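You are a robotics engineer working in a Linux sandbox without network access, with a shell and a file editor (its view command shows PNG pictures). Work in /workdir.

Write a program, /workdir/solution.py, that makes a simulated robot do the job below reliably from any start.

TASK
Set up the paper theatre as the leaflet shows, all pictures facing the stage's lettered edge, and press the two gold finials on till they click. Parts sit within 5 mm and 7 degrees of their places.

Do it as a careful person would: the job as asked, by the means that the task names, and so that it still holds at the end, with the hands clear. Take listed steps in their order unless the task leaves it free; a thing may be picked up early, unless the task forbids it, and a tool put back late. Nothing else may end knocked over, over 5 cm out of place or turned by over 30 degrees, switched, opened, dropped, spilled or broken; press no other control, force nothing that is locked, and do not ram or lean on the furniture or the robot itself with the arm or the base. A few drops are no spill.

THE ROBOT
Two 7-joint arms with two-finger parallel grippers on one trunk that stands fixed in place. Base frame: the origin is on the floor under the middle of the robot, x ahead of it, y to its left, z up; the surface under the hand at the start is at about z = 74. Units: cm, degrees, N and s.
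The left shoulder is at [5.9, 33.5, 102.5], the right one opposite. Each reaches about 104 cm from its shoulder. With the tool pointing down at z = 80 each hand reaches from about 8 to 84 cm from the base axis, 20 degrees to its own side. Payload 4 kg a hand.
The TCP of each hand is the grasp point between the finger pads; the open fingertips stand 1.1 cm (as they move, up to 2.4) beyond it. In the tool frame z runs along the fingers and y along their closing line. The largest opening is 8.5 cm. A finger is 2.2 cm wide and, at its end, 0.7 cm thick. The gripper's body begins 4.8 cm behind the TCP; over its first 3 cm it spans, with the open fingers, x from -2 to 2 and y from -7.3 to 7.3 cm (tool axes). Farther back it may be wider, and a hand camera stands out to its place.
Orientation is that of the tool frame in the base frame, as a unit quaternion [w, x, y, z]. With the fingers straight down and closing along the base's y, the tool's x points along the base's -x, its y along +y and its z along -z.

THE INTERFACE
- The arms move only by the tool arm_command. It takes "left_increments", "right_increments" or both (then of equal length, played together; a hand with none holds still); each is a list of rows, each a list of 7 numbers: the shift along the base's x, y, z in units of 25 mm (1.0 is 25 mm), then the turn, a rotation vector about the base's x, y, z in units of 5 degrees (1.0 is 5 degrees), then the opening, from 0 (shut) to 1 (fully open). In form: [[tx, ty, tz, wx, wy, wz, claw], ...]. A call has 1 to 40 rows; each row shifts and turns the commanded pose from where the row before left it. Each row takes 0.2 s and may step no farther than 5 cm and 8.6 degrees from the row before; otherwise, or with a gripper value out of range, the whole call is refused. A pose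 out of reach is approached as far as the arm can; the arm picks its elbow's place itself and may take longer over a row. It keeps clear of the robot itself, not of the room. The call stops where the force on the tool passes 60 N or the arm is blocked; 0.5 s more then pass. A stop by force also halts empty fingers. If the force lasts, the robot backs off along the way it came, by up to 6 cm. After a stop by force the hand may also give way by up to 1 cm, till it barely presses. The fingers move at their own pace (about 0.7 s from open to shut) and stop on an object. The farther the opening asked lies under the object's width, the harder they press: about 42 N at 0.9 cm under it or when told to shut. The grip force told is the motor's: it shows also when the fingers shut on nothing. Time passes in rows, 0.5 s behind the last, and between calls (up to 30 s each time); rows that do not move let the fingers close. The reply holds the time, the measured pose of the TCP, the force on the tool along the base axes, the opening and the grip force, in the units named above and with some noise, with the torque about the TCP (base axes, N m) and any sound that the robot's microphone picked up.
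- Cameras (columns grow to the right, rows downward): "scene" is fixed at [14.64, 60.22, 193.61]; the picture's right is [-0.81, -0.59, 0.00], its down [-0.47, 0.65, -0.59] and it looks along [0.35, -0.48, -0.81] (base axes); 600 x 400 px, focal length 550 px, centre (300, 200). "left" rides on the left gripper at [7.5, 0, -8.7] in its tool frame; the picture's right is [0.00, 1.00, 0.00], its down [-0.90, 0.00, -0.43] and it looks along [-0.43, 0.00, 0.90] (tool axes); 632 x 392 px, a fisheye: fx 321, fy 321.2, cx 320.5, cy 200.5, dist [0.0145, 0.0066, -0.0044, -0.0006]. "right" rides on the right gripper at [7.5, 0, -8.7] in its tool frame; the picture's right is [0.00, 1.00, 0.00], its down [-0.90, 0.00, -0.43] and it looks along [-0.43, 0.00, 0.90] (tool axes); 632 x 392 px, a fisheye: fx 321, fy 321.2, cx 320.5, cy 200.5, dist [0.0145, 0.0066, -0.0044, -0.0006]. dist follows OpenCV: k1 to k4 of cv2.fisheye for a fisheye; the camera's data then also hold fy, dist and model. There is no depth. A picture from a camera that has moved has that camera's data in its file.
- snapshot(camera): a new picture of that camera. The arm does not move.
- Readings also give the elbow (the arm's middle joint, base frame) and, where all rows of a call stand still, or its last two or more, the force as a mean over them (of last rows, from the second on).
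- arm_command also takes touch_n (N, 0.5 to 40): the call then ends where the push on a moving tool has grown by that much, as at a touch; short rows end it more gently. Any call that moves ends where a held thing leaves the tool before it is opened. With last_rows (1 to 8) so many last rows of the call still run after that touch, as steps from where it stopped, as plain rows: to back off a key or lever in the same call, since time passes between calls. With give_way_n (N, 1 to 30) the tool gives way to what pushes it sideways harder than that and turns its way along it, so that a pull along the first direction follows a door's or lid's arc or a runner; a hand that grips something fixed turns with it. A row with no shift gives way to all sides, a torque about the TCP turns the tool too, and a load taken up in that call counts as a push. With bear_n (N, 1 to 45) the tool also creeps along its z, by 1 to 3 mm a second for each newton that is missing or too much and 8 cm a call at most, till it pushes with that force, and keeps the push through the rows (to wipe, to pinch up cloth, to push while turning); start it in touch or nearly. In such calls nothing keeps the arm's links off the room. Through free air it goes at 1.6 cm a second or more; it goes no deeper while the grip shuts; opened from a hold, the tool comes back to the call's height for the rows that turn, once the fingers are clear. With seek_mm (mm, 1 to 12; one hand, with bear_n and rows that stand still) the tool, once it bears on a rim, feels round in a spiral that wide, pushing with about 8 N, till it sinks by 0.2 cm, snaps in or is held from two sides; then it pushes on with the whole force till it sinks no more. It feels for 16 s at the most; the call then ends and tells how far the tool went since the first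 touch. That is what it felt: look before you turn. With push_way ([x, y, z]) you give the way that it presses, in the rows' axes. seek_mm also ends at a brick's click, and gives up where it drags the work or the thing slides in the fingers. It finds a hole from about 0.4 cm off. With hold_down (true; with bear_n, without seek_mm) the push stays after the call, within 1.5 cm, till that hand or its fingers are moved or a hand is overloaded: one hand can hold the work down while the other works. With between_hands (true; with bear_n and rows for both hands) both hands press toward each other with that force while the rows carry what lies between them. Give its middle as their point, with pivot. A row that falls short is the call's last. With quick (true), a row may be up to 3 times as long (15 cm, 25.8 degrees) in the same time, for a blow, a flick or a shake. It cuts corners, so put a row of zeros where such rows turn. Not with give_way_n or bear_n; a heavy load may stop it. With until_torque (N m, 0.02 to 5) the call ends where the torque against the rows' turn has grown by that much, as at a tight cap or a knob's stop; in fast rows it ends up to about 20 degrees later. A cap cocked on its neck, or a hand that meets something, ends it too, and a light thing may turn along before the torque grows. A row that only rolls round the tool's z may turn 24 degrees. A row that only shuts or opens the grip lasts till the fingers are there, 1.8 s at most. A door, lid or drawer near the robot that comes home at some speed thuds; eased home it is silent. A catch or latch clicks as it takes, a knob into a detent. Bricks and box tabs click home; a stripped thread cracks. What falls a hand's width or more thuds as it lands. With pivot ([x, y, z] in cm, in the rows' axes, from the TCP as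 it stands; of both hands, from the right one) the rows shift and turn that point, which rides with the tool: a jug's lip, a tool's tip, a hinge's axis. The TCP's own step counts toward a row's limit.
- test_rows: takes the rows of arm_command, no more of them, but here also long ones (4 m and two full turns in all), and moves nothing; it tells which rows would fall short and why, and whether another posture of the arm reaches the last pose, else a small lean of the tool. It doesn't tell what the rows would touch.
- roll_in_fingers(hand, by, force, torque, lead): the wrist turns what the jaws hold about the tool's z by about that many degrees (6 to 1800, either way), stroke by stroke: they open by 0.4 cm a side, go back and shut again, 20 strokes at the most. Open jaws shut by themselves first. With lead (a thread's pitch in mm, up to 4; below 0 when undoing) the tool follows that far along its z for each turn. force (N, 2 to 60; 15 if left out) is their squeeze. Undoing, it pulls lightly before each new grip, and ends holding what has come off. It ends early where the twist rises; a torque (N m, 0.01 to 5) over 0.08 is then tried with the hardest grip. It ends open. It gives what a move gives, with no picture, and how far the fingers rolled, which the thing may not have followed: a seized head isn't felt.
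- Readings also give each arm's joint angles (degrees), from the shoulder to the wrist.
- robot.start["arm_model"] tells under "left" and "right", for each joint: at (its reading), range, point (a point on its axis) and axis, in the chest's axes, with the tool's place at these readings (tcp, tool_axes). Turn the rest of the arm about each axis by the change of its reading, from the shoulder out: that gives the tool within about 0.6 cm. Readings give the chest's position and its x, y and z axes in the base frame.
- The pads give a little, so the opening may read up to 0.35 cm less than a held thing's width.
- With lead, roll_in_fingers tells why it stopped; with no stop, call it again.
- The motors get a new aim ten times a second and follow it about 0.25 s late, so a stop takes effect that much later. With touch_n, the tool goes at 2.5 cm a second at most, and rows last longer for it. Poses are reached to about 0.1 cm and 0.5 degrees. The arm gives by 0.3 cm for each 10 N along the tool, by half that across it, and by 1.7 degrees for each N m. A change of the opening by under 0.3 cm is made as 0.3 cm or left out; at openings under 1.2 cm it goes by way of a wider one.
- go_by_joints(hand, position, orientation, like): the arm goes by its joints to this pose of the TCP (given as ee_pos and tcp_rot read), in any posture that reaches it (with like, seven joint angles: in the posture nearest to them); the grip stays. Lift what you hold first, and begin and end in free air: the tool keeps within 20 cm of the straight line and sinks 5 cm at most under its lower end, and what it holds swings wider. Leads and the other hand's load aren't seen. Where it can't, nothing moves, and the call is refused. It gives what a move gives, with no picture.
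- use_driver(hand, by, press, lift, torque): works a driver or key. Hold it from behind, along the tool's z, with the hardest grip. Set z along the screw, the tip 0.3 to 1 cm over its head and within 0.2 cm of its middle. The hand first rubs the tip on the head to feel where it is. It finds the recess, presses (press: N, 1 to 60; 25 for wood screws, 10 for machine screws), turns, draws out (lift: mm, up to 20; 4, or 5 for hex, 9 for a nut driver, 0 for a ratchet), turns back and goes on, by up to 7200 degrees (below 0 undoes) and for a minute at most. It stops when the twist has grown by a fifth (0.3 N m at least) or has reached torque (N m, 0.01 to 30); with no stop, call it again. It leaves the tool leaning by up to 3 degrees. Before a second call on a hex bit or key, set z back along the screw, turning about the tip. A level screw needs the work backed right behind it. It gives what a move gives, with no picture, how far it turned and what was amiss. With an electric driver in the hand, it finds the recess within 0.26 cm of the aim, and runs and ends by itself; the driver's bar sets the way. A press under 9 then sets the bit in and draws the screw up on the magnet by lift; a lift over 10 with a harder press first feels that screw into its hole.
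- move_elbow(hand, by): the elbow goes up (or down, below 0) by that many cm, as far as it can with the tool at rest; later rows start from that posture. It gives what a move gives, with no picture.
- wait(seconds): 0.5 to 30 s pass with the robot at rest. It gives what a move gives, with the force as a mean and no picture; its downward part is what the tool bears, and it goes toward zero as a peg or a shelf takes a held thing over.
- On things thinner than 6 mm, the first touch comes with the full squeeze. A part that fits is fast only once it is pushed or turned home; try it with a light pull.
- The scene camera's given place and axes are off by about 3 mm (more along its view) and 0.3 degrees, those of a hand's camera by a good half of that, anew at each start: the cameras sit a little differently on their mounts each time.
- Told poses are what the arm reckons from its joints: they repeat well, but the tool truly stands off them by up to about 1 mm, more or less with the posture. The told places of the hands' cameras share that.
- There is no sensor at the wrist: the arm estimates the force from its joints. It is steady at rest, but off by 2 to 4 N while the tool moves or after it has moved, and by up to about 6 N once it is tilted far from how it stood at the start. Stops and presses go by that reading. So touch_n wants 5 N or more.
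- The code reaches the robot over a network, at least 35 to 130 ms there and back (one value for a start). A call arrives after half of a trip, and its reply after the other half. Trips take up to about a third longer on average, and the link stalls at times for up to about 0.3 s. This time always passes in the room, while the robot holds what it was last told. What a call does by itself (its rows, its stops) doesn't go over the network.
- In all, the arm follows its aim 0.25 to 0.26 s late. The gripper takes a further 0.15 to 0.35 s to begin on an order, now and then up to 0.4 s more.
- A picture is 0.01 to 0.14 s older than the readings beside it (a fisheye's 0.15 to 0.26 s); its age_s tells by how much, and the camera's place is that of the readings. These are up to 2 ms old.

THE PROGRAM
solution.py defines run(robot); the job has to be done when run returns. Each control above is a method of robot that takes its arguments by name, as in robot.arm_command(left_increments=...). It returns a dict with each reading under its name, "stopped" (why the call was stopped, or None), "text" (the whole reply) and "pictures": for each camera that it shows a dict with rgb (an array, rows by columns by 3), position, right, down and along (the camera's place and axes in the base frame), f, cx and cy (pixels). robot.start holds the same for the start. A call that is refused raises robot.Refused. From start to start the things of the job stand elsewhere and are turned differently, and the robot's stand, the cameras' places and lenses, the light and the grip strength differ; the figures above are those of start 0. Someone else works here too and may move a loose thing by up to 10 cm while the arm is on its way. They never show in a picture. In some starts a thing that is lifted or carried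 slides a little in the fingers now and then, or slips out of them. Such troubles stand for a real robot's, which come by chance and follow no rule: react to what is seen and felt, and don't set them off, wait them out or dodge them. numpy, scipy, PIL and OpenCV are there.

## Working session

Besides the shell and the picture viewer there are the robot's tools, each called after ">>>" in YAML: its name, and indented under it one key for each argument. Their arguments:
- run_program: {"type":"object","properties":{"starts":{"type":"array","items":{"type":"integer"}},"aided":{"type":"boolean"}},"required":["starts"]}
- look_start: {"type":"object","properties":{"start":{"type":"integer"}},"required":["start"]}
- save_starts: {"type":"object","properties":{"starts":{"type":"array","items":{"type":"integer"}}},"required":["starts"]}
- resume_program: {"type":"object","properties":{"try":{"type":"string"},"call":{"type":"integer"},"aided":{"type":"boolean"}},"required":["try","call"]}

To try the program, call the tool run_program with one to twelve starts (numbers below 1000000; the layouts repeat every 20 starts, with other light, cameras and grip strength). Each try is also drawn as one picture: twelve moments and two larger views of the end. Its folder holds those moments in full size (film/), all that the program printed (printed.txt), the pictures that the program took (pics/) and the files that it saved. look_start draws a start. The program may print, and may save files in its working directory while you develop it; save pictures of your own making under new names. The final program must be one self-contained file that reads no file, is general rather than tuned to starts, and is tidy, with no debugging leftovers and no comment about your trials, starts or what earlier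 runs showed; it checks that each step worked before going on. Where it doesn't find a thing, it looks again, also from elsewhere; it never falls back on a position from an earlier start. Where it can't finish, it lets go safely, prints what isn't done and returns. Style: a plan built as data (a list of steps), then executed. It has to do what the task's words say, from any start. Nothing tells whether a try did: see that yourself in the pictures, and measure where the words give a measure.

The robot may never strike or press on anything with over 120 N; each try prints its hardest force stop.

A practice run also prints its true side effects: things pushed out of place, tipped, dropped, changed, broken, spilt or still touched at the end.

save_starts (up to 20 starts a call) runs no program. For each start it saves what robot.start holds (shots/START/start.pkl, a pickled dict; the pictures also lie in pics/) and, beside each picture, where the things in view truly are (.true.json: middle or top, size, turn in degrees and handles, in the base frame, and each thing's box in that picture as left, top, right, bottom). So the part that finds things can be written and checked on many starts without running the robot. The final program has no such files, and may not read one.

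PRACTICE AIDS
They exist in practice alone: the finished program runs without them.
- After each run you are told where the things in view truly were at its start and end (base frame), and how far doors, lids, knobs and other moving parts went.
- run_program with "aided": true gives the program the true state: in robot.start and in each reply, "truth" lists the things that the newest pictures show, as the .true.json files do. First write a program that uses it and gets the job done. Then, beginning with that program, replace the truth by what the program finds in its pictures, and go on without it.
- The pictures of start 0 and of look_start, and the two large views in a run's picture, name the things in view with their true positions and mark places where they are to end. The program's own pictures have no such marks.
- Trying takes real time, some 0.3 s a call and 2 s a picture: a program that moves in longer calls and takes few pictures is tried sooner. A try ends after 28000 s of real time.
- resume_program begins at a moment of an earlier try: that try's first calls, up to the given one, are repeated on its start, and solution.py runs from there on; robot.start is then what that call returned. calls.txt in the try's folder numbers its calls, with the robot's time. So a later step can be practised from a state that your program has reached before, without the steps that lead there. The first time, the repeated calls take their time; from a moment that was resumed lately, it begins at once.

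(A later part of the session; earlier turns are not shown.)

```bash
cd /workdir; cat src/f_looking.py
```

```text
# ---------------------------------------------------------------- looking

# From where a thing is best seen: the direction from it to the eye, and how far off.
Sight = namedtuple("Sight", "bearing elevation distance")
WORK_AREA = (36, 92, -56, 60)
ADRIFT = (1, 1, 1, 10, 10, 10)  # the leeway of a part that nothing guides
SURVEYS = ({"left": (52, 17, 104, 0, 5, 0), "right": (52, -19, 104, 0, 5, 0)},
           {"left": (46, 36, 106, -15, 10, 0), "right": (48, -6, 106, 0, 10, 0)},
           {"left": (48, 6, 106, 0, 10, 0), "right": (46, -36, 106, 15, 10, 0)})


def front_of(pose):
    """The bearing toward which a part's picture faces."""
    return np.degrees(np.arctan2(-pose[1, 1], -pose[0, 1]))


def toward_arm(arm, pose):
    """The bearing from a pose to the arm's shoulder."""
    x, y, _ = arm.chain.shoulder - pose[:3, 3]
    return np.degrees(np.arctan2(y, x))


def outlooks(rig, arm, thing, pose, sight, near):
    """Tool poses from which the hand's camera would see a thing well: the best, and likest to near, first."""
    screens = rig.scene.screens(thing) + rig.other(arm).bulk(thing)
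    own, near, target = Gripper.at(arm.opening).boxes, aim_of(near), apply(pose, thing.focus)

    @cache
    def seen_from(swerve, rise, farther):
        way = turn(2, sight.bearing + swerve) @ turn(1, -min(sight.elevation + rise, 88))
        eye = target + (sight.distance + farther) * way[:3, 0]
        points = apply(pose, thing.edges(apply(inverse(pose), eye)).points)
        some = points[::len(points) // 40 + 1]
        return eye, some[~screens.hide(eye, some)], len(points) / max(len(some), 1), len(points)

    def cost(option):
        swerve, rise, farther, spin, tilt = option
        return abs(swerve) / 300 + abs(rise) / 200 + farther / 80 + abs(spin) / 600 + abs(tilt - 0.5 * near[4]) / 500

    waiting, whole = [], max(seen_from(0, 0, 0)[3], 1)
    options = product((0, -20, 20, -40, 40), (0, 12, -12, 24), (0, 5, 11),
                      (0, -30, 30, -60, 60, -90, 90, -135, 135, 180), (0, 20, -20, 40, -40))
    for index, option in enumerate(sorted(options, key=cost)):
        while waiting and waiting[0][0] <= cost(option):
            yield heappop(waiting)[2]
        eye, points, weight, _ = seen_from(*option[:3])
        tool = tool_pose((0, 0, 0, near[3] + option[3], option[4], 0))
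        tool[:3, 3] = eye - (tool @ arm.camera)[:3, 3]
        if len(points) and arm.chain.spare(tool) > 1.5 and arm.chain.ease(tool) > 13:
            camera = Camera(arm.lens, tool @ arm.camera, own.moved(tool))
            share = min(1.0, weight * (camera.sees(points) & camera.frames(camera.project(points), 25)).sum() / whole)
            if share > 0.3:
                heappush(waiting, (cost(option) + 0.7 * (1 - share), index, tool))
    while waiting:
        yield heappop(waiting)[2]


def look_at(rig, arm, thing, sight, near=None, pose=None):
    """Takes the hand to where it sees the thing, and gives its view."""
    obstacles = rig.obstacles(arm)
    tools = outlooks(rig, arm, thing, thing.pose if pose is None else pose, sight, arm.tool if near is None else near)
    clear = (tool for tool in tools if all(obstacles.clearance(tool, opening) > 1.0 for opening in (arm.opening, 2.0)))
    for tool in islice(clear, 25):
        route = rig.route(arm, tool)
        if route is not None:
            rig.follow(arm, route[0])
            return rig.snapshot(arm)
    raise Unseen(f"the {arm.hand} hand can't get a view of the {thing.name}")


def views_of(rig, arm, thing, swerves, elevation, distance):
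    """Views of a thing from those of these sides that the hand can get to, counted from the arm's own side."""
    for swerve in swerves:
        with suppress(Unseen):
            yield look_at(rig, arm, thing, Sight(toward_arm(arm, thing.pose) + swerve, elevation, distance))


def dressed(scene, slab):
    """The edges of a slab together with those of the parts on it, as a function of the eye."""
    riders = scene.riders(slab)

    def edges(eye):
        sets = []
        for thing, local in [(slab, np.eye(4))] + [(part, part.local) for part in riders]:
            own = thing.edges(apply(inverse(local), eye)).moved(local)
            others = sum((part.boxes.moved(part.local) for part in riders if part is not thing),
                         Boxes() if thing is slab else slab.boxes.moved(shift(z=-0.2)))
            sets.append(own.only(~others.hide(eye, own.points)))
        return Edges.joined(sets)

    return edges


def around(pose, shifts, turns):
    return np.array([pose @ placed(x, y, 0, yaw) for yaw, x, y in product(turns, shifts, shifts)])


def find_slabs(scene, views):
    """Searches the whole table for the stage and the boards, which it tells apart by what stands on them."""
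    found = {}
    for kind in ([scene.stage], scene.boards):
        rim, rated = partial(slab_edges, kind[0].size, kind[0].to_table), []
        for pose in sweep_level(views, rim(50 * UP), kind[0].top, WORK_AREA, range(0, 180, 3)):
            near = around(pose, np.arange(-2.4, 2.5, 0.4), range(-4, 5, 2))
            fit = fit_pose(rim, near[match_poses(rim, near, views, 0.4).argmax()], views, (1, 1, 0, 0, 0, 3), (0.6, 0.3))
            for slab, flip in product(kind if fit.count > 25 else (), (0, 180)):
                whole = fit_pose(dressed(scene, slab), fit.pose @ turn(2, flip), views, (0.5, 0.5, 0, 0, 0, 1), (0.3, 0.15))
                stayed = slab.pose is not None and gap(whole.pose, slab.pose)[0] < 15 and gap(whole.pose, slab.pose)[1] < 60
                if whole.share > 0.25:
                    rated.append((whole.share * whole.count * (3 if stayed else 1), slab, whole.pose))
        for _, slab, pose in best_first(rated):
            if slab not in found and all(gap(pose, other)[0] > 20 for other in found.values()):
                found[slab] = pose
    return found


def find_room(scene, views):
    """Finds the leaflet, and the right wall by the end of the green table top."""
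    poses = [placed(x, y, TABLE_Z, yaw) for x, y, yaw
             in product(np.arange(75, 97, 1.5), np.arange(-21, 22, 1.5), range(-105, -74, 3))]
    scores = match_poses(scene.leaflet.edges, poses, views, 1.0, most=60)
    fit = fit_pose(scene.leaflet.edges, poses[scores.argmax()], views, (2, 2, 0, 0, 0, 4), (1.2, 0.6, 0.3))
    if scores.max() > 0.35 and fit.share > 0.3:
        scene.leaflet.put(fit.pose)
    end = Edges.line((40, 0, 0), (95, 0, 0), (0, -1, 0), (0, 1, 0.3), 0.0, spacing=1.0)
    poses = [shift(0, y, TABLE_Z) for y in np.arange(-74, -50, 0.5)]
    scores = match_poses(lambda eye: end, poses, views, 1.2, scene.screens())
    if scores.max() > 0.4:
        end = poses[scores.argmax()][1, 3]
        scene.wall = end + np.clip(UNSEEN_WALL - 2 - end, 0.5, 2)


def gold_balls(scene, view, screens):
    """The gold balls that one view shows lying about: (how sure, middle)."""
    _, reddish, yellowish = np.moveaxis(view.tones, -1, 0)
    gold = np.clip((yellowish - 0.9) / 0.5, 0, 1) * np.clip((0.95 - np.abs(reddish - 0.6)) / 0.3, 0, 1)
    gold = cv2.GaussianBlur(gold.astype(np.float32), (0, 0), 1.5)
    spots = np.stack(np.meshgrid(np.arange(25, 105, 0.4), np.arange(-68, 68, 0.4), 0), -1).reshape(-1, 3)
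    spots[:, 2] = scene.ground(spots) + BALL_RADIUS
    spots = spots[sample(gold, view.project(spots))[:, 0] > 0.3]
    spots = spots[view.sees(spots + 0.5 * UP) & ~screens.hide(view.eye, spots + 0.5 * UP, 0.4)]
    if not len(spots):
        return []
    toward = unit(view.eye - spots)
    first, angle = unit(np.cross(toward, (0.6, 0.8, 0.01)))[:, None], np.arange(12)[:, None] * np.pi / 6
    ring = np.cos(angle) * first + np.sin(angle) * np.cross(toward[:, None], first)
    inside, outside = (sample(gold, view.project(spots[:, None] + radius * ring))[..., 0].mean(1) for radius in (0.75, 1.7))
    scores, balls = inside - outside, []
    while scores.max() > 0.3:
        best = scores.argmax()
        fit = fit_pose(Finial.ball, shift(*spots[best]), [view], (0.5, 0.5, 0.3, 0, 0, 0), (0.5, 0.25), screens)
        if fit.share > 0.4 and fit.count > 9:
            balls.append((scores[best] * fit.count, fit.pose[:3, 3]))
        scores[norm(np.cross(spots - spots[best], toward[best])) < 2.0] = 0
    return balls


def spot_finials(rig, views):
    """Notes where the loose finials lie; one that isn't in sight stays where it was last seen."""
    scene, held = rig.scene, [arm.load for arm in rig.arms.values()]
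    loose = [part for part in map(scene.parts.get, FINIALS) if part.base is not scene.stage and part not in held]
    screens = scene.screens(*loose) + (Boxes() if scene.leaflet.pose is None else bulk_of([scene.leaflet]))
    seen = best_first(ball for view in views for ball in gold_balls(scene, view, screens))
    hidden = [part.pose[:3, 3] for part in loose if part.pose is not None
              and not any(view.sees(part.pose[None, :3, 3] + 0.5 * UP, screens)[0] for view in views)]
    balls = []
    for ball in [middle for _, middle in seen] + hidden:
        if len(balls) < len(loose) and all(norm(ball - other) > 2.1 for other in balls):
            balls.append(ball)
    for part in loose:
        if part.pose is not None:
            balls.sort(key=lambda ball: norm(ball - part.pose[:3, 3]))
        part.put(shift(*balls.pop(0)) if balls else None)


def hover(rig, arm, aim):
    """Takes the open hand to an aim high over the table, or near it."""
    rig.go(arm, *(tool_pose(np.add(aim, (0, 0, rise, arm.side * spin, 0, 0)))
                  for spin, rise in product((0, 25, -40), (0, 6))))
    rig.set_opening(arm, 8.5)


def survey(rig):
    """Looks over the table from above, from further places as long as something is missing.

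    While a part is held, only the free hand looks, and only the stage is needed.
    """
    views, arms = [], [arm for arm in rig.arms.values() if arm.load is None]
    needed = rig.scene.slabs if len(arms) == 2 else [rig.scene.stage]
    for arm in sorted(rig.arms.values(), key=Arm.outboard):
        if arm not in arms or arm.outboard() < 12:
            rig.rest(arm)
    for aims in SURVEYS:
        for arm in sorted(arms, key=lambda arm: -abs(aims[arm.hand][1])):
            hover(rig, arm, aims[arm.hand])
        views += [rig.snapshot(arm) for arm in arms]
        found = find_slabs(rig.scene, views)
        if all(slab in found for slab in needed):
            for slab, pose in found.items():
                slab.put(pose)
            find_room(rig.scene, views + [rig.view(rig.robot.snapshot(camera="scene")["pictures"]["scene"])])
            return spot_finials(rig, views)
    raise Trouble("the stage and the two boards aren't all to be seen")


def calibrate(rig, hand):
    """Learns how the hand's camera sits on its mount, by seeing the stage from four sides."""
    arm, stage = rig.arms[hand], rig.scene.stage
    rig.rest(rig.other(arm))
    rig.set_opening(arm, 8.5)
    views = []
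    for quarter, (x, y) in enumerate(((-8, 7), (0, -2), (-5, 7), (0, -2))):
        aims = [(*stage.pose[:3, 3] + (x, arm.side * y, height), arm.side * 90 * quarter, 0, 0) for height in (13, 18, 24)]
        rig.go(arm, *(arm.chain.drawn_in(tool_pose(aim), 2.0) for aim in aims))
        views.append(rig.snapshot(arm))
    edges = dressed(rig.scene, stage)
    fits = [fit_pose(edges, stage.pose @ turn(2, flip), views, (1, 1, 0, 0, 0, 3), (0.6, 0.3)) for flip in (0, 180)]
    mount, fit = fit_mount(edges, max(fits, key=lambda fit: fit.count).pose, views, arm.mount)
    if fit.share < 0.45:
        raise Trouble("the stage isn't where it was seen")
    arm.mount = mount
    stage.put(fit.pose)


def track(rig, slab, view, *held):
    """Takes the slab's pose anew from a close view."""
    screens = rig.scene.screens(slab, *rig.scene.riders(slab)) + sum(held, Boxes())
    fit = fit_pose(dressed(rig.scene, slab), slab.pose, [view], (0.5, 0.5, 0, 0, 0, 1), (0.5, 0.25, 0.1), screens)
    if fit.share < 0.3 or fit.count < 20:
        raise Trouble(f"the {slab.name} isn't where it was seen")
    slab.put(fit.pose)


def check_unmoved(rig, part, view):
    """Makes sure that a part, or the board that carries it, is still where it was seen."""
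    scene, board = rig.scene, part.base
    thing, edges = (part, part.all_edges) if board is None else (board, dressed(scene, board))
    fit = fit_pose(edges, thing.pose, [view], (0.5, 0.5, 0, 0, 0, 0), screens=scene.screens(thing, *scene.riders(thing)))
    if fit.expected > 12 and (fit.share < 0.25 or gap(fit.pose, thing.pose)[0] > 0.4):
        raise Trouble(f"the {thing.name} has moved")


def measure(rig, part, views, guess, leeway):
    """The part's pose near a guess, or None if it isn't seen there."""
    fit = fit_pose(part.edges, guess, views, leeway, screens=rig.scene.screens(part))
    return fit.pose if fit.share > 0.35 and fit.count > 10 else None


def resting_poses(scene, part, patch, fall):
    """Poses of a part that has fallen so, all over a patch: one set for each way that it may be turned."""
    steps = np.arange(-patch.radius, patch.radius, 0.8)
    spots = np.array([(x, y, 0) for x, y in product(steps, steps) if np.hypot(x, y) < patch.radius]) + patch.pose[:3, 3]
    body = part.points[::len(part.points) // 30] - part.focus
    for yaw in np.linspace(0, 360, int(np.clip(6 * norm(body).max(), 26, 72)), endpoint=False):
        way = turn(2, yaw) @ turn(0, fall[0]) @ turn(1, fall[1])
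        points = spots[:, None] + apply(way, body)
        rises = (scene.ground(points.reshape(-1, 3)).reshape(len(spots), -1) - points[..., 2]).max(1) + 0.1
        poses = np.tile(way, (len(spots), 1, 1))
        poses[:, :3, 3] = spots + rises[:, None] * UP - apply(way, part.focus)
        yield poses


def measure_fallen(rig, part, patch, views):
    """The pose of a part that lies, leans or stands anyhow on a patch; None if it isn't there."""
    scene, middle = rig.scene, shift(*(part.points.min(0) + part.points.max(0)) / 2)
    screens, best = scene.screens(part), Fit(None, 0, 0)
    fitted = partial(fit_pose, part.all_edges, views=views, leeway=ADRIFT, spans=(0.6, 0.4, 0.25, 0.1), screens=screens)

    def guesses():
        board, local = scene.home_of(part)
        yield [board.pose @ local, scene.place_of(part)]
        for fall in part.falls:
            rated = []
            for poses in resting_poses(scene, part, patch, fall):
                scores = match_poses(part.all_edges, poses, views, 0.35, screens, most=40)
                rated.append((scores.max(), poses[scores.argmax()]))
            yield [pose for _, pose in best_first(rated)[:3]]

    for poses in guesses():
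        fits = [fitted(pose) for pose in poses]
        fits += [fitted(fit.pose @ middle @ turn(0, 180) @ inverse(middle)) for fit in fits if fit.share > 0.6]
        best = max([best] + [fit for fit in fits if fit.count > 70], key=lambda fit: fit.share ** 4 * fit.count)
        if best.share > 0.82:
            break
    return best.pose if best.share > 0.7 else None


def find_fallen(rig, part):
    """Searches where the part was lost, then all round that, and looks at what it finds from close by."""
    patches = [Patch(*part.lost_at + 14 * np.array(step)) for step in product((0, -1, 1), repeat=2)]
    for patch in sorted(patches, key=lambda patch: norm(patch.pose[:2, 3] - part.lost_at)):
        arm = rig.nearest(patch)
        rig.rest(rig.other(arm))
        rig.set_opening(arm, 8.5)
        views = list(islice(views_of(rig, arm, patch, (0, -90, 90, 180, -45, 45), 60, 31), 4))
        part.put(measure_fallen(rig, part, patch, views) if views else None)
        if part.pose is not None:
            close = Patch(*apply(part.pose, part.focus)[:2], radius=5)
            views += islice(views_of(rig, arm, close, (45, -45, 135, -135), 58, 21), 2)
            fit = fit_pose(part.all_edges, part.pose, views, ADRIFT, screens=rig.scene.screens(part))
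            part.put(fit.pose if fit.share > 0.65 else None)
        if part.pose is not None:
            return
    raise Trouble(f"the {part.name} is nowhere to be seen")


def measure_finial(rig, part, views, middle):
    """The pose of a finial whose ball is near this point, whichever way it is turned; None if there is none."""
    screens = rig.scene.screens(part)
    ball = fit_pose(part.ball, shift(*middle), views, (0.4, 0.4, 0.4, 0, 0, 0), (0.6, 0.3), screens).pose
    floor = shift(*ball[:2, 3], rig.scene.ground(ball[None, :3, 3])[0])
    lying = abs(ball[2, 3] - floor[2, 3] - BALL_RADIUS) < 0.6
    if lying:
        ball = fit_pose(part.ball, raised(floor, BALL_RADIUS), views, (0.4, 0.4, 0.03, 0, 0, 0), (0.6, 0.3), screens).pose
    turns = [turn(2, 137.5 * index) @ turn(1, np.degrees(np.arccos(0.4 - (index + 0.5) / 65))) for index in range(90)]
    scores = np.array([match_poses(part.edges, [ball @ way], views, 0.1, screens)[0] for way in turns])
    fits = [fit_pose(part.edges, ball @ turns[index], views, (0.06, 0.06, 0.06, 10, 10, 0), (0.3, 0.15, 0.1), screens)
            for index in np.argsort(-scores)[:4]]
    best = max(fits, key=lambda fit: fit.share * fit.count)
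    standing = fit_pose(part.edges, raised(floor, BALL_HEIGHT), views, part.leeway, (0.3, 0.15, 0.1), screens)
    best = standing if standing.share > best.share and standing.count > 15 else best
    return best.pose if best.share > 0.5 and best.count > 15 else None


def measure_peg(part, view, place):
    """A finial's place, by its peg."""
    near = around(place, np.arange(-0.9, 0.91, 0.1), (0,))
    fit = fit_pose(part.peg, near[match_poses(part.peg, near, [view], 0.1).argmax()], [view], part.leeway, (0.2, 0.1))
    if fit.share < 0.35:
        raise Trouble(f"the peg for the {part.name} isn't to be seen")
    return fit.pose
```

```bash
cd /workdir; cat src/g_skills.py | head -280
```

```text
# ---------------------------------------------------------------- taking and setting parts

ARMS_DISAGREE = 0.35            # by how much one hand's camera may misplace the other hand
LIFT = 2.0                      # how far a part is drawn straight up out of its board


def rated_poses(arm, obstacles, part, pose, grip, rise, most_cost, margin=0.25):
    """The tool poses for one grip on the variants of a part's pose: (merit, tool pose), the best first."""
    found, planner = [], Planner(arm, obstacles, part.thickness + PLAY)
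    for variant, cost in part.variants:
        tool = pose @ variant @ grip
        spare = arm.chain.spare(raised(tool, rise))
        if cost > most_cost or spare < LEAST_SPARE + margin or cost and any(merit > 4 - cost for merit, _ in found):
            continue
        room = planner.clearance(tool)
        joints = planner.posture(tool, 8 + 8 * margin) if room > margin else None
        if joints is not None:
            ease, swing = min(arm.chain.room(joints) / 30, 1), np.abs(joints - arm.joints).max() / 6
            found.append((1.5 * min(room, 1.2) + 0.3 * min(spare, 4) + ease - swing - cost, tool))
    return best_first(found)


def holds_on(rig, arm, part):
    """The ways to take a part that stands upright."""
    obstacles = rig.obstacles(arm, part)
    return best_first(
        Hold(merit + rating, take, grip, part.thickness + PLAY + 0.4 * abs(aim_of(inverse(part.pose) @ take)[5]))
        for grip, merit in part.grips for rating, take in rated_poses(arm, obstacles, part, part.pose, grip, LIFT, 7)[:3])


def choose_hold(rig, arm, part, holds):
    """The best of these holds by which the part can also be set in its place, or None."""
    around, others = rig.obstacles(arm), rig.obstacles(arm, part)
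    options = [(hold.merit + rating, index, put) for index, hold in enumerate(holds)
               for rating, put in rated_poses(arm, others, part, rig.scene.place_of(part), hold.grip, part.depth + 1, 2)[:4]]
    way_to = cache(lambda index: Planner(arm, around, holds[index].opening).route(arm.tool, arm.joints, holds[index].take))
    for _, index, put in best_first(options)[:40]:
        hold, there = holds[index], way_to(index)
        laden = Planner(arm, others, part.thickness, apply(inverse(hold.grip), part.points))
        if there and laden.route(raised(hold.take, LIFT), there[1], part.waiting(put), 10):
            return hold._replace(way=there[0])
    return None


def first_reachable(rig, arm, holds, run_up=0.0):
    """The first of these holds to which there is a way; it may end in a straight run along the fingers."""
    obstacles = rig.obstacles(arm)
    for hold in islice(holds, 50):
        route = Planner(arm, obstacles, hold.opening).route(arm.tool, arm.joints, hold.take @ shift(z=-run_up))
        if route:
            return hold._replace(way=route[0] + [hold.take @ shift(z=1 - back) for back in np.arange(run_up, 0, -1)])
    return None


def lift_for(part, hold):
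    """How far the tool has to rise, in this hold, for all of the part to hang free."""
    sag = part.firm_points()[:, 2].min() - apply(hold.take @ inverse(hold.grip), part.points)[:, 2].min()
    return LIFT + max(sag, 0)


def liftable(rig, arm, part, holds):
    """Those of these holds in which the part can be lifted and carried off."""
    others = rig.obstacles(arm, part)
    for hold in holds[:200]:
        bare, laden = (Planner(arm, others, hold.opening - PLAY, load)
                       for load in (None, apply(inverse(hold.grip), part.points)))
        joints, high = bare.posture(hold.take, 8), raised(hold.take, lift_for(part, hold))
        lift = joints is not None and bare.glide(joints, (aim_of(hold.take), aim_of(high)), TIGHT, TIGHT)
        if lift and laden.route(high, lift[1], RESTS[arm.hand]):
            yield hold


def seize(rig, arm, part, hold):
    """Brings the fingers around a part, shuts them and notes how it sits in them."""
    rig.set_opening(arm, hold.opening)
    split = max((index + 1 for index, step in enumerate(hold.way)
                 if isinstance(step, Leap) or gap(step, hold.take)[0] > 3.5), default=0)
    rig.follow(arm, hold.way[:split])
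    if rig.other(arm).load is not part:
        check_unmoved(rig, part, rig.snapshot(arm))
    rig.follow(arm, hold.way[split:], touch_n=12)
    if hold.pinch and rig.slide(arm, 1.3 * arm.tool[:3, 2], 0.15, touch_n=6)["stopped"]:
        rig.slide(arm, (fingertip(arm.opening) - fingertip(hold.pinch)) * arm.tool[:3, 2])
    off = inverse(arm.tool) @ hold.take
    rig.set_opening(arm, hold.pinch - 0.6 if hold.pinch > part.thickness else 0.0)
    if not arm.asked + 0.15 < arm.opening < hold.opening - PLAY + 0.5:
        rig.set_opening(arm, hold.opening)
        raise Trouble(f"the fingers missed the {part.name}")
    arm.load, arm.carried = part, nudge((off[0, 3], 0, off[2, 3], 0, rotvec(off)[1], 0)) @ inverse(hold.grip)
    part.put(None)


def pick_up(rig, arm, part, hold):
    lift = lift_for(part, hold)
    seize(rig, arm, part, hold)
    rig.slide(arm, lift * UP, 0.7)


def take(rig, arm, part, anyhow):
    """Looks at a part on its board, grips it and draws it out: so that it can go on to its place, or else anyhow."""
    def best_hold():
        holds = holds_on(rig, arm, part)
        hold = choose_hold(rig, arm, part, holds) or anyhow and first_reachable(rig, arm, liftable(rig, arm, part, holds))
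        if not hold:
            raise Gripless(f"the {arm.hand} hand finds no grip for the {part.name}")
        return hold

    board = part.base
    rig.set_opening(arm, part.thickness + PLAY)
    near = best_hold().take
    beside = front_of(part.pose) if isinstance(part, CutOut) else aim_of(near)[3] + 90
    view = look_at(rig, arm, part, Sight(beside, 52, 19), near)
    track(rig, board, view)
    pose = measure(rig, part, [view], part.pose, part.leeway)
    if pose is None:
        part.lose(part.pose)
        raise Trouble(f"the {part.name} isn't to be seen on its board")
    part.put(pose, board)
    pick_up(rig, arm, part, best_hold())


def fetch(rig, first, part):
    """Takes a part from its board with this arm, or else with the other one; gives that arm."""
    for anyhow, arm in product((False, True), (first, rig.other(first))):
        rig.rest(rig.other(arm))
        with suppress(Gripless):
            take(rig, arm, part, anyhow)
            return arm
    raise Trouble(f"no hand finds a grip for the {part.name}")


def puts_for(rig, arm):
    """The tool's poses with its load in its place, the best first."""
    part = arm.load
    rated = rated_poses(arm, rig.obstacles(arm), part, rig.scene.place_of(part), inverse(arm.carried), part.depth + 1, 2, 0)
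    return [put for _, put in rated[:10]]


def suits_place(rig, arm):
    """Whether the hand, as it holds its load, can get it to its place."""
    return not arm.asked and any(rig.route(arm, arm.load.waiting(put)) for put in puts_for(rig, arm))


def bring_over(rig, arm):
    """Carries the load to just over its place and looks at both there; gives the tool's pose at the place."""
    scene, part, puts = rig.scene, arm.load, puts_for(rig, arm)
    variant = inverse(scene.place_of(part)) @ puts[rig.go(arm, *map(part.waiting, puts))] @ arm.carried
    view = rig.snapshot(arm)
    held = part.in_fingers(view, arm.tool @ arm.carried)
    arm.carried = inverse(arm.tool) @ held
    if isinstance(part, Finial):
        return measure_peg(part, view, scene.place_of(part)) @ variant @ inverse(arm.carried)
    track(rig, scene.stage, view, part.boxes.moved(held))
    return scene.place_of(part) @ variant @ inverse(arm.carried)


def line_up(rig, arm, put):
    """Brings the load's foot exactly over where it is at this tool pose, just clear of the place's rim."""
    part, foot = arm.load, arm.carried[:3, 3]
    over = raised(put, max(arm.tool[2, 3] - put[2, 3], part.depth + 0.8))
    rig.drive(arm, [between(arm.sent, over, 0.5), over, raised(put, part.depth + 0.4)], still=1)
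    offset = (apply(put, foot) - apply(arm.tool, foot)) * (1, 1, 0)
    if norm(offset) > 0.07:
        rig.slide(arm, offset)


def lower_straight(rig, arm, put):
    """Lowers the load gently, then more firmly; tells how far short of the bottom it stays."""
    line_up(rig, arm, put)
    rig.slide(arm, -(arm.load.depth + 0.48) * UP, 0.25, touch_n=8)
    if 0.25 < arm.tool[2, 3] - put[2, 3] < arm.load.depth + 0.25:
        rig.press(arm, 12)
    return arm.tool[2, 3] - put[2, 3]


def lower_corner_first(rig, arm, put):
    """A long tab jams when set in level, so one corner goes in and along to the slot's end before the other comes down."""
    def tipped(side, angle, inward, height):
        corner = arm.carried @ shift(side * tab_half(arm.load.name))
        return put @ corner @ shift(-side * inward, 0, height) @ turn(1, side * angle) @ inverse(corner)

    stations = np.array([(3.5, 0.9, 0.45), (3.5, -0.55, 0.45), (0, -0.55, 0.45), (0, 0, -0.08)])
    side = max((1, -1), key=lambda side: arm.chain.spare(tipped(side, *stations[0])))
    entry = tipped(side, *stations[0, :2], 0)
    line_up(rig, arm, entry)
    if rig.slide(arm, (stations[0, 2] - TAB - 0.4) * UP, 0.2, touch_n=6)["stopped"]:
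        return arm.tool[2, 3] - entry[2, 3]
    way = [tipped(side, *station) for start, end in pairwise(stations) for station in np.linspace(start, end, 6)[1:]]
    rig.drive(arm, way, touch_n=12)
    return arm.tool[2, 3] - put[2, 3]


def inspect_load(rig, arm):
    """Shows the load to the other hand's camera, to learn how it sits in the fingers now."""
    part, other, side = arm.load, rig.other(arm), arm.side
    grip = shift(*inverse(arm.carried)[:3, 3])
    shows = product((0, -30, 30, -55, 55), (101, 108), ((36, 10), (42, 16)), (90, 60, 115))
    rig.go(arm, *(placed(x, side * y, z, 90 - side * yaw) @ turn(1, slant) @ inverse(arm.carried @ grip)
                  for slant, z, (x, y), yaw in shows))
    rig.set_opening(other, 8.5)
    held, flat = arm.tool @ arm.carried, isinstance(part, CutOut)
    view = look_at(rig, other, part, Sight(front_of(held), 25, 23), pose=held)
    slides = [held @ grip @ nudge((x, 0, z, 0, angle, 0)) @ inverse(grip) for angle, x, z
              in product(range(-30, 31, 2), np.arange(-1.5, 1.6, 0.3), np.arange(-2.7, 1.6, 0.3) if flat else (0,))]
    guess = slides[match_poses(part.edges, slides, [view], 0.2).argmax()]
    pose = measure(rig, part, [view], guess, (1, 0.05, flat, 0, 5, 0))
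    rig.rest(other)
    if pose is None:
        raise Trouble(f"the {part.name} isn't to be seen in the fingers")
    slide = inverse(held @ grip) @ pose @ grip
    sideways = slide[0, 3] if abs(slide[0, 3]) > ARMS_DISAGREE else 0
    arm.carried = arm.carried @ grip @ nudge((sideways, 0, slide[2, 3], 0, rotvec(slide)[1], 0)) @ inverse(grip)


def let_go(rig, arm, base=None):
    """Leaves the load lying loose, or in its place in the stage."""
    part, pose, arm.load = arm.load, arm.tool @ arm.carried, None
    part.put(pose if base is None else raised(pose, rig.scene.place_of(part)[2, 3] - pose[2, 3]), base)
    rig.set_opening(arm, arm.opening + (0.7 if isinstance(part, Finial) else PLAY))


def insert(rig, arm):
    """Brings the load into its place; where it doesn't go in, tries a little to each side, then looks at it again."""
    part = arm.load
    pecks = cycle(way * np.array(peck) for peck in part.pecks for way in (1, -1))
    lower = lower_corner_first if isinstance(part, Backdrop) else lower_straight
    for _ in range(3):
        put = bring_over(rig, arm)
        across = unit(put[:3, 1] * (1, 1, 0))
        for x, y in ((0, 0), *islice(pecks, 4)):
            short = lower(rig, arm, shift(*x * np.cross(UP, across) + y * across) @ put)
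            if short < part.slack:
                return
            rig.slide(arm, (max(part.depth - short, 0) + 1.2) * UP)
            if short > part.depth + 0.4:
                break
        if not isinstance(part, Finial):
            inspect_load(rig, arm)
        if isinstance(part, Arch):
            sight_posts(rig, OTHER[arm.hand])
            rig.rest(rig.other(arm))
    raise Trouble(f"the {part.name} won't go into its place")


def in_place(scene, part, pose):
    """Whether a pose is the part's place; a round part may be turned any way about its axis."""
    if pose is None:
        return False
    off = inverse(scene.stage.pose @ PLACES[part.name]) @ pose
    distance, angle = gap(off, np.eye(4) if isinstance(part, CutOut) else turn(2, yaw_of(off)))
    return distance < 0.5 and angle < 6


def seen_in_place(rig, part, view):
    """Whether this view shows the part in its place; notes how it stands there."""
    stage = rig.scene.stage
    for guess in (stage.pose @ PLACES[part.name], part.pose):
        pose = measure(rig, part, [view], guess, np.maximum(part.leeway, (0.3, 0.1, 0.3, 2.5, 3, 0)))
        if in_place(rig.scene, part, pose):
            part.put(pose, stage, settled=True)
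            return True
    return False


def views_in_stage(rig, arm, part, distance):
    """Up to three views of a part that stands in the stage, from different sides."""
    stage, view = rig.scene.stage, None
    ahead = front_of(stage.pose) - toward_arm(arm, part.pose) if isinstance(part, CutOut) else 0
    for view in islice(views_of(rig, arm, part, np.add(ahead, (0, 35, -35, 70, -70)), 52, distance), 3):
        track(rig, stage, view)
        yield view
    if view is None:
        raise Unseen(f"the {arm.hand} hand can't get a view of the {part.name}")


def confirm(rig, arm, part):
    if not any(seen_in_place(rig, part, view) for view in views_in_stage(rig, arm, part, 20)):
        part.lose(part.pose)
```

```bash
cd /workdir; cat src/g_skills.py | tail -n +281; cat src/h_plan.py
```

```text
        raise Trouble(f"the {part.name} isn't seen in its place")


def holds_on_fallen(rig, arm, part):
    """The ways to take a part however it lies: best so that it can go to its place, else so that it can be handed over."""
    obstacles, place, holds = rig.obstacles(arm, part), rig.scene.place_of(part), []
    usual = [Hold(merit, variant @ grip, grip, part.thickness + PLAY)
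             for variant, cost in part.variants if not cost for grip, merit in part.grips]
    others = [apply(hold.take, Gripper.at(hold.opening).points) for hold in usual[::3]]
    for hold in [*usual, *part.rescues()]:
        take, width = part.pose @ hold.take, hold.opening - PLAY
        if take[2, 2] > 0.1 or arm.chain.spare(raised(take, 5)) < LEAST_SPARE or arm.chain.ease(take) < 6:
            continue
        room = min(obstacles.clearance(take @ shift(z=-back), width + play) for back, play in ((0, 0), (0, PLAY), (2, PLAY)))
        if room < TIGHT:
            continue
        if hold.pinch <= part.thickness and rated_poses(arm, obstacles, part, place, hold.grip, part.depth + 1, 2):
            freedom = 5.0
        else:
            freedom = min(np.median([Gripper.at(width).boxes.moved(hold.grip).distance(points) for points in others]), 2.0)
        if freedom > 0.4:
            holds.append(hold._replace(merit=hold.merit + min(room, 1) + freedom - 2 * take[2, 2], take=take))
    return best_first(holds)


def gather(rig, part):
    """Picks a fallen part up with the nearer hand, or else the other one; gives that arm."""
    for arm in (rig.nearest(part), rig.other(rig.nearest(part))):
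        rig.rest(rig.other(arm))
        hold = first_reachable(rig, arm, liftable(rig, arm, part, holds_on_fallen(rig, arm, part)), 4.0)
        if hold is not None:
            pick_up(rig, arm, part, hold)
            return arm
    raise Trouble(f"no hand finds a grip on the fallen {part.name}")


def offers(giver, taker):
    """Tool poses at which a hand holds its load's top out to the other one, the easiest for both first."""
    side, rated = giver.side, []
    for (x, y, z), *angles in product(((40, 0, 98), (44, -5, 103)), range(0, 360, 20), range(-90, 91, 18), range(-60, 61, 20)):
        tool = tool_pose((x, side * y, z, *angles))
        top = tool @ giver.carried @ grip_at(0, giver.load.points[:, 2].max(), 3, 0, 0, 0)
        if top[2, 2] < -0.3 and side * tool[1, 2] < 0.1 and side * top[1, 2] > -0.3:
            ease = min(giver.chain.ease(tool), taker.chain.ease(top))
            if ease > 12:
                rated.append((min(ease, 35) / 15 - tool[2, 2] - top[2, 2] - side * (tool - top)[1, 2] / 2 - x / 8, tool))
    return [tool for _, tool in best_first(rated)]


def hand_over(rig, giver):
    """The other hand takes the load by a grip that suits its place, else so that it can hand it back; gives that arm."""
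    part, taker = giver.load, rig.other(giver)
    tools = offers(giver, taker)
    rig.set_opening(taker, part.thickness + PLAY)
    for attempt in range(5):
        rig.go(giver, *tools[:60])
        fit = fit_pose(part.all_edges, giver.tool @ giver.carried, [rig.snapshot(giver)], (0.2, 0.1, 0.2, 3, 4, 1))
        if fit.share > 0.5:
            giver.carried = inverse(giver.tool) @ fit.pose
        part.put(giver.tool @ giver.carried)
        try:
            hold = choose_hold(rig, taker, part, holds_on(rig, taker, part))
            if hold is None and attempt > 1:
                hold = first_reachable(rig, taker, holds_on_fallen(rig, taker, part), 4.0)
            if hold is not None:
                seize(rig, taker, part, hold)
                giver.load = None
                rig.set_opening(giver, min(giver.opening + PLAY, 8.5))
                rig.slide(giver, -7 * giver.tool[:3, 2])
                rig.rest(giver)
                return taker
        finally:
            part.put(None)
        tools = [tool for tool in tools if gap(tool, giver.tool)[1] > 35]
    raise Trouble(f"the {part.name} can't be handed over")


def set_part(rig, hand, name):
    scene, part = rig.scene, rig.scene.parts[name]
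    arm = next((arm for arm in rig.arms.values() if arm.load is part), rig.arms[hand])
    if part.base is None and arm.load is None:
        find_fallen(rig, part)
        part.lost_at = apply(part.pose, part.focus)[:2]
        if in_place(scene, part, part.pose):
            return part.put(part.pose, scene.stage, settled=True)
        arm = gather(rig, part)
    elif part.base in scene.boards:
        arm = fetch(rig, arm, part)
    rig.rest(rig.other(arm))
    if arm.load is part:
        for _ in range(2):
            if suits_place(rig, arm):
                break
            arm = hand_over(rig, arm)
        if part.lost_at is not None:
            inspect_load(rig, arm)
        insert(rig, arm)
        let_go(rig, arm, scene.stage)
    confirm(rig, arm, part)


def sight_posts(rig, hand):
    """The posts have play in their holes: sees from two sides how each of them leans."""
    arm, stage = rig.arms[hand], rig.scene.stage
    rig.rest(rig.other(arm))
    for post in map(rig.scene.parts.get, POSTS):
        views = list(islice(views_of(rig, arm, post, (-45, 45, -110, 110), 48, 20), 2))
        for view in views[-1:]:
            track(rig, stage, view)
        pose = measure(rig, post, views, rig.scene.place_of(post), post.leeway)
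        if pose is None:
            raise Trouble(f"the {post.name} doesn't stand in its place")
        post.put(pose, stage)


# ---------------------------------------------------------------- the finials

STANDING_TILT = 72              # how far the tool may tilt to stand a finial up on the table
MOST_ASKEW = 21                 # how far off plumb a finial may be let go and still right itself

# Spots in front of the robot that are tried for setting a thing down, and aims from which the table is searched.
FREE_SPOTS = [(x, y, TABLE_Z) for x, y in product((36, 32, 40), (-28, -22, -34, -40))]
FINIAL_SEARCH = [(x, y, 100, yaw, tilt, 0) for x, y, yaw, tilt in
                 ((58, -32, 0, 0), (72, -36, 0, 15), (58, -42, 60, 0), (66, -18, -60, 0),
                  (42, -28, 0, 0), (44, 0, 0, 0), (66, 10, 0, 10))]


def find_finial(rig, arm, part):
    """Finds a loose finial, and sees from close by how it lies."""
    searches = iter(FINIAL_SEARCH)
    while part.pose is None:
        aim = next(searches, None)
        if aim is None:
            raise Trouble(f"the {part.name} is nowhere to be seen")
        hover(rig, arm, aim)
        spot_finials(rig, [rig.snapshot(arm)])
    sides = views_of(rig, arm, part, (-50, 40, 130, -140, -95, 85) if part.pose[0, 3] > 45 else (-110, 150, 70, -60), 58, 17)
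    views = list(islice(sides, 1))
    known = part.pose
    spot_finials(rig, views)
    part.put(known if part.pose is None else part.pose)
    views += islice(sides, 1)
    part.put(measure_finial(rig, part, views, part.pose[:3, 3]) if views else None)
    if part.pose is None:
        raise Trouble(f"the {part.name} isn't where it was seen")


def askew(grip, most_tilt):
    """How far from plumb a finial held so stays, with the tool tilted by up to so much and its camera on top."""
    x, y, z = -grip[2, :3]
    slant = np.degrees(np.arctan2(x, z))
    return np.hypot(wrap(slant - np.clip(slant, -most_tilt, 10)), np.degrees(np.arcsin(y)))


def holds_on_ball(rig, arm, part):
    """The ways to take a finial however it lies; first those by which it can be stood up."""
    obstacles, socket, holds = rig.obstacles(arm, part), -part.pose[:3, 2], []
    bearing = np.degrees(np.arctan2(socket[1], socket[0]))
    for swerve, tilt in product(range(0, 360, 10), (-30, -15, 0, 8, 16, 24, 32)):
        at_ball = tool_pose((*part.pose[:3, 3], bearing + swerve, tilt, 0))
        ease = arm.chain.ease(at_ball)
        if arm.chain.spare(raised(at_ball, LIFT + 2)) < LEAST_SPARE + 0.1 or ease < 6:
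            continue
        x, y, z = socket @ at_ball[:3, :3]
        opening = 2 * max(BALL_RADIUS, BALL_HEIGHT * abs(y) + COLLAR_RADIUS * np.hypot(x, z)) + PLAY
        for beyond, aside in ((0.7, 0), (0.5, 0), (0.35, 0), (0.5, 0.55), (0.5, -0.55), (0.2, 0), (0.5, 0.8), (0.5, -0.8)):
            take = at_ball @ shift(aside, 0, beyond - fingertip(part.thickness))
            if obstacles.clearance(take, opening) > TIGHT + 0.03:
                grip = inverse(part.pose) @ take
                merit = 4 * min(beyond, 0.6) - 2 * abs(aside) - 3 * abs(y) + min(ease / 30, 1) - abs(tilt) / 60
                stands = askew(grip, STANDING_TILT) < MOST_ASKEW - 1
                holds.append(Hold(merit + stands * (4 - askew(grip, STANDING_TILT - 10) / 15), take, grip, opening))
                break
    return best_first(holds)


def take_finial(rig, arm, part):
    """Picks a finial up; if it stands upright, so that it can go on to its peg."""
    rig.set_opening(arm, 8.5)
    find_finial(rig, arm, part)
    hold = choose_hold(rig, arm, part, holds_on(rig, arm, part)) if part.pose[2, 2] > 0.99 else None
    hold = hold or first_reachable(rig, arm, liftable(rig, arm, part, holds_on_ball(rig, arm, part)))
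    if hold is None:
        raise Trouble(f"the {arm.hand} hand finds no grip for the {part.name}")
    pick_up(rig, arm, part, hold)


def set_down(rig, arm):
    """Stands the load on free table, or else lays it there pointing the way that the next grip on a finial needs."""
    part, chain, obstacles, options = arm.load, arm.chain, rig.obstacles(arm), []
    fingers, others = Gripper.at(part.thickness).points, bulk_of(rig.scene.standing() + rig.scene.slabs)
    spots = [spot for spot in np.array(FREE_SPOTS) if others.distance(spot[None] + UP) > 4.5]
    for yaw, tilt in product(range(0, 360, 12), range(-STANDING_TILT, 31, 6)):
        tool = tool_pose((0, 0, 0, yaw, tilt, 0))
        pose = tool @ arm.carried
        lean, bearing = np.degrees([np.arccos(np.clip(pose[2, 2], -1, 1)), np.arctan2(pose[1, 2], pose[0, 2])])
        rests = 9 - lean / 6 if lean < MOST_ASKEW else -abs(lean - 92) / 10 - abs(bearing) / 40
        rests -= max(-tilt - 30, 0) * max(abs(wrap(yaw)) - 25, 0) / 500
        resting = apply(pose, part.points)[:, 2].min()
        lowest = min(resting, apply(tool, fingers)[:, 2].min() - 0.12)
        for spot in spots if resting - lowest < 0.35 else ():
            put = shift(*spot - (*pose[:2, 3], lowest)) @ tool
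            if chain.ease(put) > 10:
                options.append((rests + min(chain.ease(put) / 15, 1.5) - abs(tilt) / 100, put))
    puts = (put for _, put in best_first(options) if obstacles.clearance(put, part.thickness + PLAY) > 0.1)
    rig.go(arm, *(raised(put, LIFT) for put in islice(puts, 150)))
    rig.slide(arm, (0.03 - LIFT) * UP, 0.4, touch_n=8)
    let_go(rig, arm)
    rig.slide(arm, LIFT * UP)


def grip_for_peg(rig, arm, part):
    """Takes a finial, and sets it down and takes it anew till the grip suits its peg."""
    for _ in range(5):
        if arm.load is None:
            take_finial(rig, arm, part)
        if askew(inverse(arm.carried), 45) < 3 and suits_place(rig, arm):
            return
        set_down(rig, arm)
    raise Trouble(f"no grip on the {part.name} suits its peg")


def press_on_top(rig, arm, part):
    """Pushes a finial that sits on its peg down with the shut fingertips."""
    rig.back_off(arm)
    rig.set_opening(arm, 0.0)
    yaw, obstacles = aim_of(arm.tool)[3], rig.obstacles(arm)
    tools = (tool_pose((*part.pose[:3, 3] + 0.8 * UP, yaw + swerve, tilt, 0)) @ shift(z=-BALL_RADIUS - fingertip(0))
             for tilt, swerve in product((0, -10, -20, -30), (0, -40, 40, -80, 80, -130, 130, 180)))
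    rig.go(arm, *(tool for tool in tools if arm.chain.spare(tool) > 2 and obstacles.clearance(tool, 0) > TIGHT))
    rig.press(arm, 36)
    rig.slide(arm, 2 * UP)


def press_finial(rig, hand, name):
    arm, part = rig.arms[hand], rig.scene.parts[name]
    rig.rest(rig.other(arm))
    if part.base is not rig.scene.stage:
        grip_for_peg(rig, arm, part)
        part.clicks_before = rig.clicks
        insert(rig, arm)
        for force in (19, 26):
            if rig.clicks == part.clicks_before:
                rig.press(arm, force)
        let_go(rig, arm, rig.scene.stage)
    if rig.clicks == part.clicks_before:
        arm = rig.nearest(part)
        rig.rest(rig.other(arm))
        confirm(rig, arm, part)
        press_on_top(rig, arm, part)
    if rig.clicks == part.clicks_before:
        raise Trouble(f"the {name} hasn't clicked")


# ---------------------------------------------------------------- the job

def check_theatre(rig):
    """Looks at each part once more; one view shows several. The posts stand if the arch is in its place."""
    unsure = [part for part in rig.scene.parts.values() if part.name not in POSTS]
    while unsure:
        part = unsure[0]
        arm = rig.nearest(part)
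        rig.rest(rig.other(arm))
        for view in views_in_stage(rig, arm, part, 26):
            unsure = [other for other in unsure if not seen_in_place(rig, other, view)]
            if part not in unsure:
                break
        else:
            raise Trouble(f"the {part.name} isn't seen in its place")


def clear_hands(rig):
    """Sets down what a hand may still hold, and draws both hands back."""
    for arm in rig.arms.values():
        if arm.load is not None:
            with suppress(Trouble):
                set_down(rig, arm)
        if arm.load is not None:
            rig.slide(arm, (TABLE_Z - arm.tool[2, 3]) * UP, 0.5, touch_n=6)
            let_go(rig, arm)
        rig.back_off(arm)
    for arm in rig.arms.values():
        rig.rest(arm)


PLAN = [
    ("look the table over", survey),
    ("calibrate the right camera", calibrate, "right"),
    ("calibrate the left camera", calibrate, "left"),
    ("set the cottage", set_part, "left", "cottage"),
    ("set the fir tree", set_part, "left", "fir tree"),
    ("set the apple tree", set_part, "right", "apple tree"),
    ("set the backdrop", set_part, "left", "backdrop"),
    ("set the tulip", set_part, "left", "tulip"),
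    ("set the sunflower", set_part, "left", "sunflower"),
    ("set the pink flower", set_part, "right", "pink flower"),
    ("set the toadstool", set_part, "left", "toadstool"),
    ("set the snail", set_part, "right", "snail"),
    ("set the first post", set_part, "right", "first post"),
    ("set the second post", set_part, "right", "second post"),
    ("see how the posts lean", sight_posts, "right"),
    ("set the arch", set_part, "right", "arch"),
    ("press the first finial on", press_finial, "right", "first finial"),
    ("press the second finial on", press_finial, "right", "second finial"),
    ("check the theatre", check_theatre),
    ("clear the hands", clear_hands),
]
ATTEMPTS = 6


def recover(rig):
    for arm in sorted(rig.arms.values(), key=lambda arm: arm.load is not None):
        rig.back_off(arm)
    survey(rig)


def succeeds(rig, action, *arguments):
    try:
        action(rig, *arguments)
    except Trouble as trouble:
        print(f"Trouble: {trouble}.")
        return False
    return True


def carry_out(rig, step):
    """Does one step; after trouble it backs off, looks the table over and takes the step up again."""
    for _ in range(ATTEMPTS):
        if succeeds(rig, *step):
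            return True
        succeeds(rig, recover)
    return False


def run(robot):
    rig = Rig(robot)
    for index, (_, *step) in enumerate(PLAN):
        if not carry_out(rig, step):
            succeeds(rig, clear_hands)
            print(f"Not done: {'; '.join(words for words, *_ in PLAN[index:-1])}.")
            return
    print("The theatre is set up.")
```

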